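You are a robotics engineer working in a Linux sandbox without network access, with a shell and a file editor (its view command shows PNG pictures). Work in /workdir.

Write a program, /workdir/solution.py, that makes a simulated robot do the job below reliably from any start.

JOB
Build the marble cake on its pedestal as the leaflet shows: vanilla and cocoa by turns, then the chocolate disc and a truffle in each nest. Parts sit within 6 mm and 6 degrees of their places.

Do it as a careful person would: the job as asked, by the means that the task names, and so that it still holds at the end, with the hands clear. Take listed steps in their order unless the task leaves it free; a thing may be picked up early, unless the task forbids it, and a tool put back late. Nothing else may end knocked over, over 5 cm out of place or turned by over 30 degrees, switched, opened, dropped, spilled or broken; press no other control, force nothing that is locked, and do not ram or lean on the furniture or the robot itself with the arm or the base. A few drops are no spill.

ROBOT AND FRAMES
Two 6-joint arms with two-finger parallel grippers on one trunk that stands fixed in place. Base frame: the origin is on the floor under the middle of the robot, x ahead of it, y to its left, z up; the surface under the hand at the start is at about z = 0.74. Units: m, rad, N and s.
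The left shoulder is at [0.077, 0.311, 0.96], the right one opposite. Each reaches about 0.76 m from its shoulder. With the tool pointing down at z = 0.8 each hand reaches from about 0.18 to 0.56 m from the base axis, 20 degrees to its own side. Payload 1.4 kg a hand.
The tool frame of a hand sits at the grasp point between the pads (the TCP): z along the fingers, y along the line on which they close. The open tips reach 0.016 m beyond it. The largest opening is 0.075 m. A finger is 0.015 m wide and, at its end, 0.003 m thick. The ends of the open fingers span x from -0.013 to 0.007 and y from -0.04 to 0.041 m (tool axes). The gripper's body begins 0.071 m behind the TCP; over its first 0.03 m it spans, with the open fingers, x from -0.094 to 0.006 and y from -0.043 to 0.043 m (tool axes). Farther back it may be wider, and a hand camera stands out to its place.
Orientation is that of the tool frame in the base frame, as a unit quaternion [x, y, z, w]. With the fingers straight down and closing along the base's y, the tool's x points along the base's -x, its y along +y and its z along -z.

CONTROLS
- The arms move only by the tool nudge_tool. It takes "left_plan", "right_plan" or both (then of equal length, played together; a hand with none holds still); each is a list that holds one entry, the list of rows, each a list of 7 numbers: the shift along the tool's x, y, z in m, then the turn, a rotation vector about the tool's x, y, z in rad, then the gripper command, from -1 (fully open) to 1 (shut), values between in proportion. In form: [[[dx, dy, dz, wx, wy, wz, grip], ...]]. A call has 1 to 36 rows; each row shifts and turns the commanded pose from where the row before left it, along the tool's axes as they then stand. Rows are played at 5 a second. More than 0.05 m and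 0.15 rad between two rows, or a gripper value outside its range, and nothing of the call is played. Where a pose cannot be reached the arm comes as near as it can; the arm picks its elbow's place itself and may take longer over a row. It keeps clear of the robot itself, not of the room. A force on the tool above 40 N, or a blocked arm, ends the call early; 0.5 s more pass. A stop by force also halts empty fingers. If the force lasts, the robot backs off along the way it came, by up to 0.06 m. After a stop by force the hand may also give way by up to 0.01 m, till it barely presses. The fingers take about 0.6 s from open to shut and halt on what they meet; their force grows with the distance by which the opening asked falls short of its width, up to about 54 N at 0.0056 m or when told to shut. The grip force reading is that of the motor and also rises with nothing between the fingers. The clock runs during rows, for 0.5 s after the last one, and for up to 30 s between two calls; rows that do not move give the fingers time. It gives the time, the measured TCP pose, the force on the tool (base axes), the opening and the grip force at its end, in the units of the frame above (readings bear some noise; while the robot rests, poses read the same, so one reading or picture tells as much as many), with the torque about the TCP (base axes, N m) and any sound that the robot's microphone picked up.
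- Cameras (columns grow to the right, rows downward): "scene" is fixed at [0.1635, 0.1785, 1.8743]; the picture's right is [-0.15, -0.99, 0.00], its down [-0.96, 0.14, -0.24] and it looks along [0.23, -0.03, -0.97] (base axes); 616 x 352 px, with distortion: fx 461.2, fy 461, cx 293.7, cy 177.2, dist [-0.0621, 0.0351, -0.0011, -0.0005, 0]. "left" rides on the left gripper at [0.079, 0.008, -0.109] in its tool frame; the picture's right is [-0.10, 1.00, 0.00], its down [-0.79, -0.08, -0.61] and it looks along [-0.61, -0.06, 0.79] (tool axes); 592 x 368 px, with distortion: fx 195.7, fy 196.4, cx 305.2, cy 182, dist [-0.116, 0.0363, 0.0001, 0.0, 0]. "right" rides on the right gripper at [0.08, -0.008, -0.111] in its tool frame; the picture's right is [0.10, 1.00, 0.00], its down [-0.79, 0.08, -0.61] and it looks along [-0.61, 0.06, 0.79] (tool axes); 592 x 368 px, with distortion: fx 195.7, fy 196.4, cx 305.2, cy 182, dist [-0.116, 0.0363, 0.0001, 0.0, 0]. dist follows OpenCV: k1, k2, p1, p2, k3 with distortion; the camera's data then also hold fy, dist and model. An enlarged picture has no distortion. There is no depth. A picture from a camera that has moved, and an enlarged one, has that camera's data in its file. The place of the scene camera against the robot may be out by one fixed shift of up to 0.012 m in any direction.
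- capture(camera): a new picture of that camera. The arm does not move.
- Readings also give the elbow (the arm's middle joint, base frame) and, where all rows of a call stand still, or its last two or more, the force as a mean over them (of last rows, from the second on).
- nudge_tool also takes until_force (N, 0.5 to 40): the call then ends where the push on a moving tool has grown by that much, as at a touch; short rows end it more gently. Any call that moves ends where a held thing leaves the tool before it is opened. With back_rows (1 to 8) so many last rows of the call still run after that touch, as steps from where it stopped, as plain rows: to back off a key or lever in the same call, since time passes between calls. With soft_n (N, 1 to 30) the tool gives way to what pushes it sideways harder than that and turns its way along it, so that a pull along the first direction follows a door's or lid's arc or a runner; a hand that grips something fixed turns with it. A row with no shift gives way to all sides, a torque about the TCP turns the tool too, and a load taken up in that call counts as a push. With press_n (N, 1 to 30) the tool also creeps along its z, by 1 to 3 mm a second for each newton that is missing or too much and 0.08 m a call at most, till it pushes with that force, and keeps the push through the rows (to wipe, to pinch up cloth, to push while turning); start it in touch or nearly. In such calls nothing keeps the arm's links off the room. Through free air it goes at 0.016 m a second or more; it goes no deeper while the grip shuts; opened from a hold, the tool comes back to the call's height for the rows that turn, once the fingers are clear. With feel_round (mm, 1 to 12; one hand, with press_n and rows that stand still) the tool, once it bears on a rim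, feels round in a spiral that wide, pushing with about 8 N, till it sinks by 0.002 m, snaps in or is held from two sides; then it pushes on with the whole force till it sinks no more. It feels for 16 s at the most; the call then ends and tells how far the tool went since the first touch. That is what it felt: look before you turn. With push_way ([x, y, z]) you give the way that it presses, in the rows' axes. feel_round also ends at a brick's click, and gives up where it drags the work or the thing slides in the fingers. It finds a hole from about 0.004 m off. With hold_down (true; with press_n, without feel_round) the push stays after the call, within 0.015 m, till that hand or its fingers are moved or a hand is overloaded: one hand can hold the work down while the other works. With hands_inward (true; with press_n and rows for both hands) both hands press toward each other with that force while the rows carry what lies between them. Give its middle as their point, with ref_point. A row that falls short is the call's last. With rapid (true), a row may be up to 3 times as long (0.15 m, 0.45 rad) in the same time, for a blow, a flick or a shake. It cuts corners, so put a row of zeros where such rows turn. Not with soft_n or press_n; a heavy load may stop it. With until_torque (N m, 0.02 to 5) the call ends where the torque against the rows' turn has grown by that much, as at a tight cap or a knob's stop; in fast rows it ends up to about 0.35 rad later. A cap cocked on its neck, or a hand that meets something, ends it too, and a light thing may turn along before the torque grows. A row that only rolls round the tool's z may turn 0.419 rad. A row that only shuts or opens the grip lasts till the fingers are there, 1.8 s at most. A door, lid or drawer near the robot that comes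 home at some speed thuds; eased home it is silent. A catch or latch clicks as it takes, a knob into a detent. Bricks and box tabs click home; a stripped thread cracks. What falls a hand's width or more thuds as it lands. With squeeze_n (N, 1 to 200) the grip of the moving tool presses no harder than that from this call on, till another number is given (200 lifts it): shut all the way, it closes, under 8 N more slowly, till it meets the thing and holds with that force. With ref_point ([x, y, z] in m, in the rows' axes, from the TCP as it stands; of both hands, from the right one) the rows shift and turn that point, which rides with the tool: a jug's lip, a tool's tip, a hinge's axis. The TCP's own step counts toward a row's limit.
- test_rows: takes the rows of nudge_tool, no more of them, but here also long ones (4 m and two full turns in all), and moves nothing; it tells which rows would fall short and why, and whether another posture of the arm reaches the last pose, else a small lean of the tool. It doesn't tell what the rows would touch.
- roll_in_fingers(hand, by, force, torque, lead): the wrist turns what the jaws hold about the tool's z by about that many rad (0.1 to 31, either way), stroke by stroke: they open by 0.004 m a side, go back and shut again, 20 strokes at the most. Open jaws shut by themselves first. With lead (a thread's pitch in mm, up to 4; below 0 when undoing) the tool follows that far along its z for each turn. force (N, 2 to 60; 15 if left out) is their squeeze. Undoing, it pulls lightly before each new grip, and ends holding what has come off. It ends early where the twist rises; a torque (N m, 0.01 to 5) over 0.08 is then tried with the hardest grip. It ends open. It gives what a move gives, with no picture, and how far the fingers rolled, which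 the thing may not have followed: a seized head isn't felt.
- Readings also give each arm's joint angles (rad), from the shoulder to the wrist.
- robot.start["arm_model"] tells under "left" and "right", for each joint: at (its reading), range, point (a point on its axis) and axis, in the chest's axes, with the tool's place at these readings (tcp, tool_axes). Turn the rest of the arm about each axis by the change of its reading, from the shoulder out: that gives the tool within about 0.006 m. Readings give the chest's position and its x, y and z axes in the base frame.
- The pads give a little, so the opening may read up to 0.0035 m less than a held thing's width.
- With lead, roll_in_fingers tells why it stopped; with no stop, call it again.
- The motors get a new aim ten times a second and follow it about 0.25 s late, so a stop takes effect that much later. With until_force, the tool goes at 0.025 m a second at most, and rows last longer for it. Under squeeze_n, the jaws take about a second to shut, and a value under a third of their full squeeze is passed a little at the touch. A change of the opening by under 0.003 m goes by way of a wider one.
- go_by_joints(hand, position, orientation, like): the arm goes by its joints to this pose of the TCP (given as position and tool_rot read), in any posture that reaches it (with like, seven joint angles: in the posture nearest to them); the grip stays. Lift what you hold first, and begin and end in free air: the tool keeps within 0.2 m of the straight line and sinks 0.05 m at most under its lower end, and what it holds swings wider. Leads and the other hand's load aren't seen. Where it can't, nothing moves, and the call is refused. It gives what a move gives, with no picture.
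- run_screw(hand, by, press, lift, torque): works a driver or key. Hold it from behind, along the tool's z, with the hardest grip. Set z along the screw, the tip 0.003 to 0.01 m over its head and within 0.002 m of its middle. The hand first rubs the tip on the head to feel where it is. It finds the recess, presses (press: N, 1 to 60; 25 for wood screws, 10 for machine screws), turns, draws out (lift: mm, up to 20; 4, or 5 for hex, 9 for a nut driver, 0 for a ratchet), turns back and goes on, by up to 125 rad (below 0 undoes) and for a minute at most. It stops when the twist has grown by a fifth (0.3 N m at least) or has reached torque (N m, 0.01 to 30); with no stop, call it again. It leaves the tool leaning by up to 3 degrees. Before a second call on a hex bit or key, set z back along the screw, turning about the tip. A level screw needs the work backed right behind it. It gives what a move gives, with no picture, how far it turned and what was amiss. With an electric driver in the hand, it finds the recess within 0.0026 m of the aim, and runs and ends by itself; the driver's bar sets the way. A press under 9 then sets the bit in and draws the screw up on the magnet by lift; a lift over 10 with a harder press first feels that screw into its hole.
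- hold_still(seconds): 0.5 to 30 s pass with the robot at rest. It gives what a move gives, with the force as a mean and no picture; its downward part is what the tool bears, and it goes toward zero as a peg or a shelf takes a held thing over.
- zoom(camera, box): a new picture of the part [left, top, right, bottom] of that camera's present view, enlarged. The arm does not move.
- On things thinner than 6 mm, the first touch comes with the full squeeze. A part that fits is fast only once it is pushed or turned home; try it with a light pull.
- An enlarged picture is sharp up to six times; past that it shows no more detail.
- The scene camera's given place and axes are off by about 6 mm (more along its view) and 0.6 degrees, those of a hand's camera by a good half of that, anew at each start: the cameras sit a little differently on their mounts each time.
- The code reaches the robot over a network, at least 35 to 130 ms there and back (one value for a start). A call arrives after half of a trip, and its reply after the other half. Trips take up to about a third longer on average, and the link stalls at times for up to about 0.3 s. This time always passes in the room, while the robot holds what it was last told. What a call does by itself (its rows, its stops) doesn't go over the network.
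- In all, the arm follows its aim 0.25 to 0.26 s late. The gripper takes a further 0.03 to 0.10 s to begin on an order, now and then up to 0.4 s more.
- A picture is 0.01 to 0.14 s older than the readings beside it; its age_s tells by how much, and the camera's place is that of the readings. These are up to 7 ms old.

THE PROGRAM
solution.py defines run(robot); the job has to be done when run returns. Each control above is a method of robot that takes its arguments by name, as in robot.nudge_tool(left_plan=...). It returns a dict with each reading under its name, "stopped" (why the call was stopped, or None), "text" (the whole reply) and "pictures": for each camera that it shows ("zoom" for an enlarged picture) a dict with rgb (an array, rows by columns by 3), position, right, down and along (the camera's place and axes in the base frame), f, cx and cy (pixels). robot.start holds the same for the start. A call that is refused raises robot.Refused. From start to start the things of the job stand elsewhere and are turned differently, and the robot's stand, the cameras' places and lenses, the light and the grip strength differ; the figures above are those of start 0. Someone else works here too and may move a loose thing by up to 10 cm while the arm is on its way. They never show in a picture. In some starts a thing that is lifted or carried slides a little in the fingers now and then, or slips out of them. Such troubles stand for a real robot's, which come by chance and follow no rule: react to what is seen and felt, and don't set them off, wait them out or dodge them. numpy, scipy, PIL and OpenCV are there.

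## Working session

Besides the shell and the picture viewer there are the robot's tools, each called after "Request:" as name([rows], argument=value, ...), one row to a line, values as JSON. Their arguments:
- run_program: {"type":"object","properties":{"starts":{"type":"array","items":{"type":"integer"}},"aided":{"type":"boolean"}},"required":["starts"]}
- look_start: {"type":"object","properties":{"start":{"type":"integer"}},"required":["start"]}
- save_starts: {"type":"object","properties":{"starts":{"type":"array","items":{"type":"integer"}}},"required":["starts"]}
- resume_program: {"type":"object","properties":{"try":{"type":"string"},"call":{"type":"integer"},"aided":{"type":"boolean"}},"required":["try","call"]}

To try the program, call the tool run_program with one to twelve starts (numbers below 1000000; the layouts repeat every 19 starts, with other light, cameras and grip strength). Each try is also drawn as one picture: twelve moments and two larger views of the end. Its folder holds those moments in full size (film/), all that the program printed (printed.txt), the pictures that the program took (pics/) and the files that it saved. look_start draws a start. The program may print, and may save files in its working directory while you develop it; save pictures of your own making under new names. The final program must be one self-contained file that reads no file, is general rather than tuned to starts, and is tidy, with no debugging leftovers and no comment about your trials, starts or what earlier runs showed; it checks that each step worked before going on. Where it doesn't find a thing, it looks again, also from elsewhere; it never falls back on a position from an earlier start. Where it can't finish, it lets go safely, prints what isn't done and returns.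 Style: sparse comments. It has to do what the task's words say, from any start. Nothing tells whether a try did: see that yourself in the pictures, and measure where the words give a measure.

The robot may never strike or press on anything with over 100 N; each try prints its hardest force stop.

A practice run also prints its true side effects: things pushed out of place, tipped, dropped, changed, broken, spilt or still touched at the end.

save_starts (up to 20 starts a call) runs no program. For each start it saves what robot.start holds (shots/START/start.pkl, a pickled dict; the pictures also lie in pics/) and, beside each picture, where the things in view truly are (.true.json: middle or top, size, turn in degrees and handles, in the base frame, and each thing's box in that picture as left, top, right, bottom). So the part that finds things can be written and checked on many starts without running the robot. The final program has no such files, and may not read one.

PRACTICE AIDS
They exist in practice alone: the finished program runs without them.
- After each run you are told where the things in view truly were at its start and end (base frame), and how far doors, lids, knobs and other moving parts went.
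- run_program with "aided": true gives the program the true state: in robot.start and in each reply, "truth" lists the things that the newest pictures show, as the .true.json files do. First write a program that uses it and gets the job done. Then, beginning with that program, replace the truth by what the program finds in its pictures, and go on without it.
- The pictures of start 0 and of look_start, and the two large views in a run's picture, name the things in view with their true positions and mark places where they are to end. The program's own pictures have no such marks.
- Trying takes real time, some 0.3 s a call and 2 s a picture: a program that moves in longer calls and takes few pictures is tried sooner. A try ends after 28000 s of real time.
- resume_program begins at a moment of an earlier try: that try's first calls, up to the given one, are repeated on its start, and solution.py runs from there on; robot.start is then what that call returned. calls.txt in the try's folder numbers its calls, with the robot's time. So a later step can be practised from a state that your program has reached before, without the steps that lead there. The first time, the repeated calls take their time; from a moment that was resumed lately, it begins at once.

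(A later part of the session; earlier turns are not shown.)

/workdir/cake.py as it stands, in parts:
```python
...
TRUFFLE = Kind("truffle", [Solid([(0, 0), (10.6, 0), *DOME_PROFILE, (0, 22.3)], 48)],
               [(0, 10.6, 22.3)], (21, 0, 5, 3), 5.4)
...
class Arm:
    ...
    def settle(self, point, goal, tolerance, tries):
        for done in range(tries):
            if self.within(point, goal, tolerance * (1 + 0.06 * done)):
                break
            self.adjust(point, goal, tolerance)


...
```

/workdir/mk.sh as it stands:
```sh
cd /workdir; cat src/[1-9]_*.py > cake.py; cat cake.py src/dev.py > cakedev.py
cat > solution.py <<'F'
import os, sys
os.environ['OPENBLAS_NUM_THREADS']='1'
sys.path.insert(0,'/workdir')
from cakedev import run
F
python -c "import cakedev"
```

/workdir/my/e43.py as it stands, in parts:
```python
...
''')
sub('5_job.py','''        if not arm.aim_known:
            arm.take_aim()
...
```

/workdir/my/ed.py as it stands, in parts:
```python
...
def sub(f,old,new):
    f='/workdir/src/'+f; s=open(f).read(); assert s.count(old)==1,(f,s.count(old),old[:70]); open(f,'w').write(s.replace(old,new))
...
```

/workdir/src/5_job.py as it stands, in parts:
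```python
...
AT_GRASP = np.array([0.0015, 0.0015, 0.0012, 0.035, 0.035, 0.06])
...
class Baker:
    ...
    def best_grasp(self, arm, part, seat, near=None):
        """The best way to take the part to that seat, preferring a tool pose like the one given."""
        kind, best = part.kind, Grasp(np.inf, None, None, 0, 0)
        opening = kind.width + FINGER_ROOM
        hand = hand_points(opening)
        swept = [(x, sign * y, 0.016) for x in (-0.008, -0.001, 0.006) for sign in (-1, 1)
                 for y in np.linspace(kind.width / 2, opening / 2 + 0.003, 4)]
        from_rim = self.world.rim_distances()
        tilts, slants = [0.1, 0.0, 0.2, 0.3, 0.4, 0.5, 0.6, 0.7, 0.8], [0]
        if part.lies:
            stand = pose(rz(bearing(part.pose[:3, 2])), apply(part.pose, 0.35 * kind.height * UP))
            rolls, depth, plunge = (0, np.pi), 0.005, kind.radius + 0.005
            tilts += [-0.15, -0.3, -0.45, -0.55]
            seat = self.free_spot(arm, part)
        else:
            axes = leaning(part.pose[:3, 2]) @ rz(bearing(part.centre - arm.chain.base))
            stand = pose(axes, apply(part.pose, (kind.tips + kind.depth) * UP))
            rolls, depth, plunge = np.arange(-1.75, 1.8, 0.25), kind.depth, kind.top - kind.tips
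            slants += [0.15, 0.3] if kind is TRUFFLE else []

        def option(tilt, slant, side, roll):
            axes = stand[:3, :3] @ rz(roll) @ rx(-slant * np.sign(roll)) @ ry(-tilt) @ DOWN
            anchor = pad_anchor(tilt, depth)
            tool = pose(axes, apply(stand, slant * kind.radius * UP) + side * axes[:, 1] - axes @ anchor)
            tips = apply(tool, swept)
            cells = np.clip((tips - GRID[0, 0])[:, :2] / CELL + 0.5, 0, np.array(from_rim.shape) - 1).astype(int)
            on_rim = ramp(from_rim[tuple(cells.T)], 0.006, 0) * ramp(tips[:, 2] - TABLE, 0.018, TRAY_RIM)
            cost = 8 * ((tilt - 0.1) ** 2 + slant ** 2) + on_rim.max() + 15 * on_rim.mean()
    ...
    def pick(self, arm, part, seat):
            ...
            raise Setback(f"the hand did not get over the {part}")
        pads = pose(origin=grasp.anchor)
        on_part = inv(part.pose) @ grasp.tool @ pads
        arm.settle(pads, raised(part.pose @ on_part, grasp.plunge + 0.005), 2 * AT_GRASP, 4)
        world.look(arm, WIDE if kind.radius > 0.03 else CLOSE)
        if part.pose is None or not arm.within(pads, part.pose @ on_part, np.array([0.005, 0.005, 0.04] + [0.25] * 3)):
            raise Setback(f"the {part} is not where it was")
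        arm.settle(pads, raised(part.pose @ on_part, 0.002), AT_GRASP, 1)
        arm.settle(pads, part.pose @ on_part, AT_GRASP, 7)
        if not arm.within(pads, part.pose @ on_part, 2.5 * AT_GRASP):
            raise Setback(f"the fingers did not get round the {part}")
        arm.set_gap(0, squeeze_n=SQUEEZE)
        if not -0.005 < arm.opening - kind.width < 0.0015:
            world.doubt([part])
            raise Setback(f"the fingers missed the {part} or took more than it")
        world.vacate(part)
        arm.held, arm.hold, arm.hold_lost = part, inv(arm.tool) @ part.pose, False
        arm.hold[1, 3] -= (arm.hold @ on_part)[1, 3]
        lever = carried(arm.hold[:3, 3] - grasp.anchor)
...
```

```bash
cd /workdir && cat src/4_world.py; cat src/dev.py; cat my/ed.py
```

```text
# Knowing where things are. Spreads are standard deviations of a twist.

def spread(across, height, tilt, turn):
    return np.diag(np.square([across, across, height, tilt, tilt, turn]))


SHAPE_ERROR = spread(0.0003, 0.0003, 0.005, 0.005)
STILL = spread(0.00015, 0.00005, 0.0005, 0.001)
NUDGED = spread(0.006, 0.001, 0.02, 0.1)
LEVEL = spread(0.02, 0.002, 0.004, 0.1)
ASKEW = spread(0.02, 0.012, 0.2, 0.1)
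LYING = spread(0.02, 0.008, 0.06, 0.3)
# Ways in which a hold changes: a slide any way, a slide downward, a turn, and a handicap.
HOLD_CHANGES = [(0.0004, 0, 0.01, 0), (0.0012, 0.005, 0.04, 0.06), (0.005, 0.005, 0.15, 0.25)]
CELL = 0.002
GRID = np.stack(np.meshgrid(np.arange(0.16, 0.70, CELL), np.arange(-0.56, 0.84, CELL), [TABLE],
                            indexing="ij"), -1)[:, :, 0]


def merit(match):
    return match.share - match.step @ inv(match.prior) @ match.step / 150


def stances(thing, place):
    """Ways in which a thing may rest at a place: the pose, its spread and a handicap."""
    kind = thing.kind
    turns = np.arange(6 if kind is DISC else 1) * np.pi / 15
    ways = [(pose(rz(turn), place), LEVEL, 0) for turn in turns]
    if thing.last_pose is not None and kind is not PEDESTAL:
        ways += [(pose(rz(turn), place), ASKEW, 0.08) for turn in turns]
        tilt, middle, extra = (1.6, kind.radius, LYING) if kind in (CORE, TRUFFLE) else (0.6, kind.height / 2, ASKEW)
        for way, turn in itertools.product(np.arange(4 if kind is CORE else 8) * np.pi / 4, turns[::2]):
            axes = rz(way) @ ry(tilt) @ rz(turn)
            ways.append((pose(axes, place + UP * middle - axes[:, 2] * kind.height / 2), extra, 0.08))
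    return ways


def cell_distances(point):
    return norm(GRID[..., :2] - point[:2], axis=-1)


def local_mean(values, seen, mask, least_seen):
    """Round each cell, the mean of the values that were seen under the mask."""
    total, share = (cv2.filter2D(layer.astype(np.float32), -1, mask / mask.sum(), borderType=cv2.BORDER_CONSTANT)
                    for layer in (values * seen, seen))
    return total / np.maximum(share, least_seen)


class World:
    def __init__(self, arms):
        self.arms = arms
        self.pedestal = Thing(PEDESTAL, BLUE)
        self.parts = [Thing(*entry) for entry in RECIPE]
        self.things = sorted([self.pedestal] + self.parts, key=lambda thing: -thing.kind.radius)
        self.built = []
        self.ground = np.full(GRID.shape[:2], np.nan)  # contrast of the bare surface: high on a tray's rim
        variances = []
        for member in [*arms, *self.things]:
            own = ARM_ERRORS ** 2 if member in arms else np.zeros(6)
            member.slot = slice(len(variances), len(variances) + len(own))
            variances += list(own)
        self.cov = np.diag(variances)

    @property
    def known(self):
        return [thing for thing in self.things if thing.pose is not None]

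    @property
    def standing(self):
        return [thing for thing in self.known if all(arm.held is not thing for arm in self.arms)]

    def seats(self, index):
        """The places where the part with that number in the recipe may sit."""
        built, pedestal, kind = self.built, self.pedestal, RECIPE[index][0]
        if pedestal.pose is None:
            raise Setback("the pedestal was not found")
        if kind is TRUFFLE:
            nests = apply(built[RECIPE.index((DISC, MARBLED))].pose, NESTS) + 0.005 * UP
            return [pose(origin=nest) for nest in sorted(nests, key=lambda nest: -nest[1])]
        if kind in (SMALL, CORE):
            return [pose(origin=built[index - 1].pose[:3, 3])]
        below = built[index - 3] if index else pedestal
        return [pose(origin=[*pedestal.pose[:2, 3], below.pose[2, 3] + below.kind.height])]

    def seat_near(self, index, frame):
        return min(self.seats(index), key=lambda seat: apart(seat, frame))

    def vacancies(self):
        """The free seats for the part that comes next."""
        filled = [part.pose for part in self.standing if part in self.built and part.kind is TRUFFLE]
        return [seat for seat in self.seats(len(self.built)) if all(apart(seat, other) > 0.02 for other in filled)]

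    def is_due(self, thing):
        return thing not in self.built and (thing.kind, thing.colour) in RECIPE[len(self.built):][:1]

    def put(self, thing, frame, cov):
        thing.pose = frame
        self.cov[thing.slot] = self.cov[:, thing.slot] = 0
        self.cov[thing.slot, thing.slot] = cov

    def doubt(self, things):
        for thing in things:
            self.cov[thing.slot, thing.slot] += spread(0.001, 0, 0, 0.02)

    def relation(self, arm, thing):
        """How the filter's unknowns move the thing in the arm's picture."""
        rows = np.zeros((6, len(self.cov)))
        rows[:, arm.slot] = -carried(thing.pose[:3, 3] - arm.tool[:3, 3]) @ arm.error_model(arm.q)[1]
        rows[:, thing.slot] = np.eye(6)
        return rows

    def measure(self, arm, view, thing, extra):
        rows = self.relation(arm, thing)
        blur = max(1, norm(thing.pose[:3, 3] - view.eye) / 0.18) ** 2
        prior = rows @ self.cov @ rows.T + blur * SHAPE_ERROR + extra
        return view.fit(lambda frame: view.outline(thing, frame, self.known), thing.pose, prior, thing.kind.radius)

    def accept(self, arm, view, thing, match, extra):
        self.cov[thing.slot, thing.slot] += extra
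        gain = self.cov @ self.relation(arm, thing).T @ inv(match.prior)
        self.cov -= gain @ (match.prior - match.cov) @ gain.T
        self.cov = (self.cov + self.cov.T) / 2
        change = gain @ match.step
        for other in self.arms:
            other.errors += change[other.slot]
        for other in self.standing:
            other.pose = shifted(other.pose, change[other.slot])
        self.ride(arm, view)

    @staticmethod
    def ride(arm, view):
        view.pose = arm.tool @ arm.mount
        if arm.held:
            arm.held.pose = arm.tool @ arm.hold

    def look(self, arm, box):
        view = arm.picture(box)
        for block in [BODY, *(np.vstack(piece) for piece in finger_pieces(arm.opening))]:
            view.hide(block, 0.015)
        self.let_drift(arm)
        self.ride(arm, view)
        if arm.held:
            self.follow_held(arm, view)
        for thing in self.standing:
            self.follow(arm, view, thing)
        if box is WIDE:
            self.discover(arm, view)
            self.map_ground(view)
        return view

    def let_drift(self, arm):
        kept = 0.9 * np.exp(-norm(arm.q - arm.q_seen) / 0.3)
        drift = slice(arm.slot.stop - 6, arm.slot.stop)
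        self.cov[drift] *= kept
        self.cov[:, drift] *= kept
        self.cov[drift, drift] += np.diag((1 - kept ** 2) * DRIFT ** 2)
        self.cov[arm.slot, arm.slot] += np.diag((1 - kept) * (0.01 * ARM_ERRORS) ** 2)
        arm.errors[-6:] *= kept
        arm.q_seen = arm.q

    def follow(self, arm, view, thing):
        """Refines a thing's place, or forgets it if the picture shows that it has gone."""
        to_eye = view.eye - thing.centre
        if norm(to_eye) > 0.5 or unit(to_eye)[2] < 0.45:
            return
        extra, match = STILL, self.measure(arm, view, thing, STILL)
        shown = match.count / thing.kind.solids[0].count
        if shown < 0.3:
            return
        if merit(match) < 0.75:
            again = self.measure(arm, view, thing, NUDGED)
            if merit(again) > max(merit(match) + 0.12, 0.6):
                extra, match = NUDGED, again
        fixed = self.built and thing in [self.pedestal, *self.built] and thing.kind is not TRUFFLE
        if shown > 0.5 and merit(match) < 0.72 and not fixed:
            thing.last_pose = thing.pose
            if self.identify(arm, view, thing, [thing.ground], max(merit(match) + 0.15, 0.7)):
                return
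            if merit(match) <= 0.45:
                thing.forget()
        if merit(match) > 0.45:
            self.accept(arm, view, thing, match, extra)

    def follow_held(self, arm, view):
        part, axes = arm.held, np.kron(np.eye(2), arm.tool[:3, :3])
        from_fingers = axes @ carried(arm.hold[:3, 3] - [0, 0, 0.01])
        trials = []
        for slide, sink, turn, handicap in HOLD_CHANGES:
            extra = np.diag(np.square([slide, slide / 4, slide, turn / 3, turn, turn / 3]))
            prior = axes @ arm.hold_cov @ axes.T + from_fingers @ extra @ from_fingers.T + spread(0, sink, 0, 0)
            match = view.fit(lambda frame: view.outline(part, frame, self.known), part.pose, prior, part.kind.radius)
            trials.append((merit(match) - handicap, match))
            if merit(match) > 0.8:
                break
        match = max(trials, key=itemgetter(0))[1]
        arm.hold_lost = merit(match) < 0.35 and match.count > 24
        if merit(match) > 0.45:
            arm.hold = inv(arm.tool) @ shifted(part.pose, match.step)
            arm.hold_cov = axes.T @ match.cov @ axes
            self.ride(arm, view)

    @staticmethod
    def patch(view):
        """The cells of the table that the camera sees steeply enough."""
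        near = cell_distances(view.eye) < 1.3 * (view.eye[2] - TABLE)
        return np.ix_(near.any(1), near.any(0))

    def sightings(self, view, thing, level):
        """Places at a level over the table where the thing's colour shows in its shape, unexplained."""
        kind, cells = thing.kind, GRID[self.patch(view)] + UP * level
        points = cells + UP * kind.height * (1 if kind is PEDESTAL else 0.5)
        shown = view.shows(points).astype(np.float32)
        colour = likeness(view.sample(view.project(points)), thing.colour) * shown
        coloured = colour > 0
        colour[coloured] *= ~alike(cast(self.known, view.eye, unit(points[coloured] - view.eye))[1], thing.colour)
        half = int(kind.radius / CELL) + 6
        radii = CELL * np.hypot(*np.mgrid[-half:half + 1, -half:half + 1])
        body = (radii >= kind.hole) & (radii <= kind.radius)
        around = ~body & (radii < half * CELL)
        score = local_mean(colour, shown, body, 0.7) - 0.7 * local_mean(colour, shown, around, 0.7)
        for _ in range(6 if kind is TRUFFLE else 3):
            peak = np.unravel_index(score.argmax(), score.shape)
            if score[peak] < 0.35:
                return
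            yield cells[peak]
            score[norm(cells - cells[peak], axis=-1) < 1.5 * kind.radius] = 0

    def discover(self, arm, view):
        """Looks for the things whose places are unknown; a lost part may lie on others or in its seat."""
        absent = set()
        for thing in self.things:
            if thing.pose is not None or (thing.kind, thing.colour) in absent:
                continue
            storeys = np.arange(1 if thing.last_pose is None else 5)
            levels = [0] if thing.kind is PEDESTAL else TRAY_FLOOR + 0.031 * storeys
            places = [place for level in levels for place in self.sightings(view, thing, level)]
            if places and self.built and self.is_due(thing):
                places = [seat[:3, 3] for seat in self.vacancies()] + places
            self.put(thing, None, 0)
            if not self.identify(arm, view, thing, places, 0.7):
                absent.add((thing.kind, thing.colour))

    def identify(self, arm, view, thing, places, least):
        """Takes the place and stance that fit the thing best, if they score at least that much."""
        best = (least, thing.pose, None, None)
        rolled = thing.kind is TRUFFLE and thing.last_pose is not None  # only its whole outline tells its stance
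        for frame, extra, handicap in (stance for place in places for stance in stances(thing, place)):
            thing.pose = frame
            match = self.measure(arm, view, thing, extra)
            score = merit(match) - handicap
            enough = thing.kind.solids[0].count * (1.1 if rolled else 0.75 if handicap else 0.6)
            if score > best[0] and match.count > enough and self.supports(thing, shifted(frame, match.step)):
                best = (score, frame, match, extra)
                if score > 0.88:
                    break
        _, thing.pose, match, extra = best
        if match:
            self.accept(arm, view, thing, match, extra)
        return bool(match)

    def supports(self, thing, frame):
        """Whether a thing that has moved would rest on something in that pose, without sinking into it."""
        if thing.last_pose is None:
            return True
        points = apply(frame, thing.kind.faces)
        gap, height = self.gaps(points, thing).min(), points[:, 2].min() - TABLE
        return (gap < 0.008 or height < 0.02) and gap > -0.008 and height > -0.02

    def map_ground(self, view):
        for thing in self.known:
            rims = [circles([radius], (0, height)) for _, radius, height in thing.kind.tubes]
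            view.hide(apply(thing.pose, np.vstack(rims)), 0.005)
        patch = self.patch(view)
        points = GRID[patch] + 0.007 * UP
        level = np.log(view.sample(view.project(points)).mean(-1) + 0.1)
        contrast = cv2.morphologyEx(level, cv2.MORPH_GRADIENT, np.ones((3, 3), np.uint8))
        shown = cv2.erode(view.shows(points).astype(np.uint8), None) > 0
        self.ground[patch] = np.where(shown, contrast, self.ground[patch])

    def vacate(self, part):
        """Notes that the table is flat where the part stood."""
        if part.ground[2] < TABLE + TRAY_RIM and lean(part.pose) < 0.03:
            self.ground[cell_distances(part.centre) < part.kind.radius] = 0

    def rim_distances(self):
        """For each cell of the table, how far it is from a straight band of contrast: a tray's rim."""
        rim = np.zeros(self.ground.shape, bool)
        for angle in np.arange(12) * np.pi / 12:
            end = np.round(18 * rz(angle)[0, :2]).astype(int)
            line = cv2.line(np.zeros((37, 37), np.uint8), 18 - end, 18 + end, 1)
            band = local_mean(self.ground > 0.3, np.isfinite(self.ground), line, 0.45) > 0.75
            rim |= (cv2.dilate(band.astype(np.uint8), line[7:-7, 7:-7]) > 0) & ~(self.ground < 0.25)
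        return CELL * cv2.distanceTransform((~rim).astype(np.uint8), cv2.DIST_L2, 3)

    def gaps(self, points, skip=None):
        """Distance from the points to each tube of the standing things, and to the robot's base plate."""
        gaps = [np.maximum(points[:, 0] - 0.175, points[:, 2] - 0.875).min()]
        for thing in self.standing:
            if thing is not skip:
                x, y, z = ((points - thing.pose[:3, 3]) @ thing.pose[:3, :3]).T
                radii = np.hypot(x, y)
                for hole, radius, height in thing.kind.tubes:
                    beside = np.maximum(radii - radius, hole - radii if hole else -1)
                    gaps.append(np.maximum(beside, np.maximum(z - height, -z)).min())
        return np.array(gaps)




# ---- development logging (not part of the final program) ----
import os, time, pickle, traceback
np.set_printoptions(precision=1, suppress=True, linewidth=200)
cv2.setNumThreads(1)
class Dev: t=0; n=0; f=None; notes=[]; pic=None; depth=0; truth=None
def log(*a):
    Dev.f.write(f'{Dev.t:6.1f} #{Dev.n:<4d}'+'  '*Dev.depth+' '.join(map(str,a))+'\n'); Dev.f.flush()
def short(t): return {'pedestal':'P','large ring':'L','small ring':'s','core':'c','disc':'D','truffle':'t'}[t.kind.name]+{VANILLA:'v',COCOA:'c'}.get(t.colour,'')+str((t.slot.start-54)//6)
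class Proxy:
    def __init__(s,r): s._r=r; s.start=r.start; s.Refused=r.Refused
    def __reduce__(s): return (dict,())
    def __getattr__(s,k):
        if k.startswith('_'): raise AttributeError(k)
        def call(**kw):
            try: r=getattr(s._r,k)(**kw)
            except Exception as e: log('REFUSED',k,e); raise
            Dev.n+=1; Dev.t=r.get('time',Dev.t)
            if k=='zoom': Dev.pic=r['pictures']['zoom']; Dev.truth=r.get('truth')
            else:
                Dev.r=r
                ex=[l for l in r['text'].split('\n') if not l.startswith(('time','left_','right_','chest')) and 'joints allow' not in l]
                if ex or r['stopped']: log('TEXT',r['stopped'],ex)
            return r
        return call
def wrap(cls,name,before=None,after=None,indent=False):
    f=getattr(cls,name)
    def g(*a,**k):
        c=before(*a,**k) if before else None
        Dev.depth+=indent
        try: r=f(*a,**k)
        except Setback as e:
            if not hasattr(e,'seen'): e.seen=1; log('SETBACK',e)
            raise
        finally: Dev.depth-=indent
        if after: after(r,c,*a,**k)
        return r
    setattr(cls,name,g)
def overlay(W,view,rgb,k=1.5):
    im=cv2.resize((255*(rgb/255)**.7).astype(np.uint8),None,fx=k,fy=k,interpolation=cv2.INTER_CUBIC)
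    for t in W.known:
        o=view.outline(t,t.pose,W.known)
        if len(o.points)<2: continue
        r,px,ok=view.edges(o,.002)
        for p,g in zip(view.project(o.points),ok&(abs(r)<1.2*px+4e-4)): cv2.circle(im,tuple(np.round((p+.5)*k-.5).astype(int)),1,(0,255,0) if g else (255,0,255),-1)
    return im
def install():
    def look0(W,arm,box): Dev.notes=[]; Dev.hidden=None; return pickle.dumps(W),arm.errors.copy(),arm.hold,time.process_time(),set(W.known)
    def look1(view,c,W,arm,box):
        e=arm.error_model(arm.q)[1]@(arm.errors-c[1]); cpu=time.process_time()-c[3]
        ch=['+'+short(t)+str(1e3*t.pose[:3,3]) for t in W.known if t not in c[4]]+['LOST '+short(t) for t in c[4] if t.pose is None]
        log('look',arm.side[0],'W' if box is WIDE else 'C','%.1fs'%cpu,1e3*e,*(['hold',1e3*twist(arm.hold,c[2])] if arm.held else []),*Dev.notes,*ch)
        pickle.dump((c[0],arm.side,box is WIDE,Dev.pic,Dev.truth),open(f'look/{Dev.n:03d}.pkl','wb'))
    wrap(World,'look',look0,look1)
    wrap(World,'measure',None,lambda m,c,W,arm,view,t,ex: m.count and Dev.notes.append(f'{short(t)}{"" if ex is STILL else "*"}:{m.share:.2f}/{merit(m):.2f}/{m.count}'.replace('0.','.')))
    def held0(W,arm,view):
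        f=view.fit
        def fit(*a):
            m=f(*a); Dev.notes.append(f'H:{m.share:.2f}/{merit(m):.2f}/{m.count}'.replace('0.','.')); return m
        view.fit=fit
    wrap(World,'follow_held',held0,lambda r,c,W,arm,view: delattr(view,'fit'))
    wrap(Arm,'calibrate',None,lambda r,c,a: log('mount',a.side,1e3*twist(inv(a.given_mount)@a.mount,np.eye(4)),'white',a.white))
    def drive0(a,w): Dev.d=(a.links,w[-1],a.lead); return dict(side=a.side,q=a.q,lead=a.lead,slack=a.slack.copy(),links=a.links,w=np.array(w),held=a.held and a.held.kind.name)
    wrap(Arm,'drive',drive0,lambda r,c,a,w: pickle.dump(dict(c,q1=a.q,lead1=a.lead,links1=a.links,r={k:v for k,v in Dev.r.items() if k!='truth'},n=Dev.n),open('drive.pkl','ab')))
    wrap(Arm,'adjust',lambda a,p,g,t: twist(a.tool@p,g),lambda r,c,a,p,g,t: log('adj',1e3*c,'->',1e3*twist(a.tool@p,g),'want',np.round(1e3*(Dev.d[1]-Dev.d[0])),'miss',1e3*(a.links-Dev.d[1]),'lead',np.round(1e3*Dev.d[2]),np.round(1e3*a.lead)))
    wrap(Arm,'glide',None,lambda r,c,a,T,*k: log('glide',1e3*twist(a.tool,T),'open',a.opening))
    wrap(Arm,'set_gap',None,lambda r,c,a,g,**k: log('gap',round(g,4),a.opening,Dev.r[a.side+'_grip_force']))
    wrap(Baker,'travel',None,lambda r,c,B,a,T: log('travel',a.side[0],1e3*T[:3,3],'err',1e3*twist(a.tool,T),'q',np.round(a.q,2).tolist(),'open',a.opening))
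    wrap(Baker,'best_grasp',lambda *a: time.process_time(),lambda g,c,B,a,p,s,*k: log('grasp',a.side[0],short(p),round(g.cost,2),g.tilt,'%.1fs'%(time.process_time()-c)))
    wrap(World,'identify',lambda W,a,v,t,*l: -1 if t.pose is None else lean(t.pose),lambda r,c,W,a,v,t,*l: r and t.last_pose is not None and Dev.notes.append(f'STANCE {short(t)} {c:.2f}>{lean(t.pose):.2f}'))
    wrap(Baker,'step',lambda B,h: log('STEP',len(B.world.built),B.tries[len(B.world.built)]))
    wrap(Baker,'pick',lambda B,a,p,s: log('PICK',a.side,short(p),1e3*p.pose[:3,3],round(1e3*lean(p.pose))),indent=True)
    wrap(Baker,'place',lambda B,a,s,*k: (log('PLACE',a.side,1e3*s()[:3,3]),a.held)[1],lambda r,p,B,a,s,*k: log('PLACED',short(p),None if p.pose is None else (1e3*(p.pose-s())[:3,3],round(1e3*lean(p.pose)))),indent=True)
def chaos(robot):
    if not os.path.exists('/workdir/my/chaos.txt'): return
    P=eval(open('/workdir/my/chaos.txt').read()); rng=np.random.default_rng(int(1e4*sum(robot.start['left_position']))+P.get('seed',0)); done=Counter()
    travel,drive=Baker.travel,Arm.drive
    def tr(B,arm,goal):
        Dev.cut=arm.held is not None and not done[arm.held] and rng.random()<P.get(short(arm.held)[0],0)
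        travel(B,arm,goal)
    def dr(arm,way):
        if not getattr(Dev,'cut',0): return drive(arm,way)
        Dev.cut=0; done[arm.held]+=1; drive(arm,way[:rng.integers(1,len(way)+1)])
        log('CHAOS drop',short(arm.held),1e3*(arm.tool@arm.hold)[:3,3])
        arm.set_gap(arm.opening+.004); arm.set_gap(0)
        raise Setback('test drop')
    Baker.travel,Arm.drive=tr,dr
real_run=run
def run(robot):
    os.makedirs('look',exist_ok=True); Dev.f=open('log.txt','w'); install(); chaos(robot)
    try: real_run(Proxy(robot))
    except Exception: log(traceback.format_exc()); print(traceback.format_exc()[-80:])
    log('END cpu',time.process_time())
import re
def sub(f,old,new):
    f='/workdir/src/'+f; s=open(f).read(); assert s.count(old)==1,(f,s.count(old),old[:70]); open(f,'w').write(s.replace(old,new))
def method(f,name,new):
    f='/workdir/src/'+f; s=open(f).read()
    m=list(re.finditer(r'^    def %s\(.*?\n(?=\n    (?:def |@|# )|\n\n\S|\n*\Z)'%name,s,re.S|re.M)); assert len(m)==1,(name,len(m))
    open(f,'w').write(s[:m[0].start()]+new.strip('\n')+'\n'+s[m[0].end():])
```

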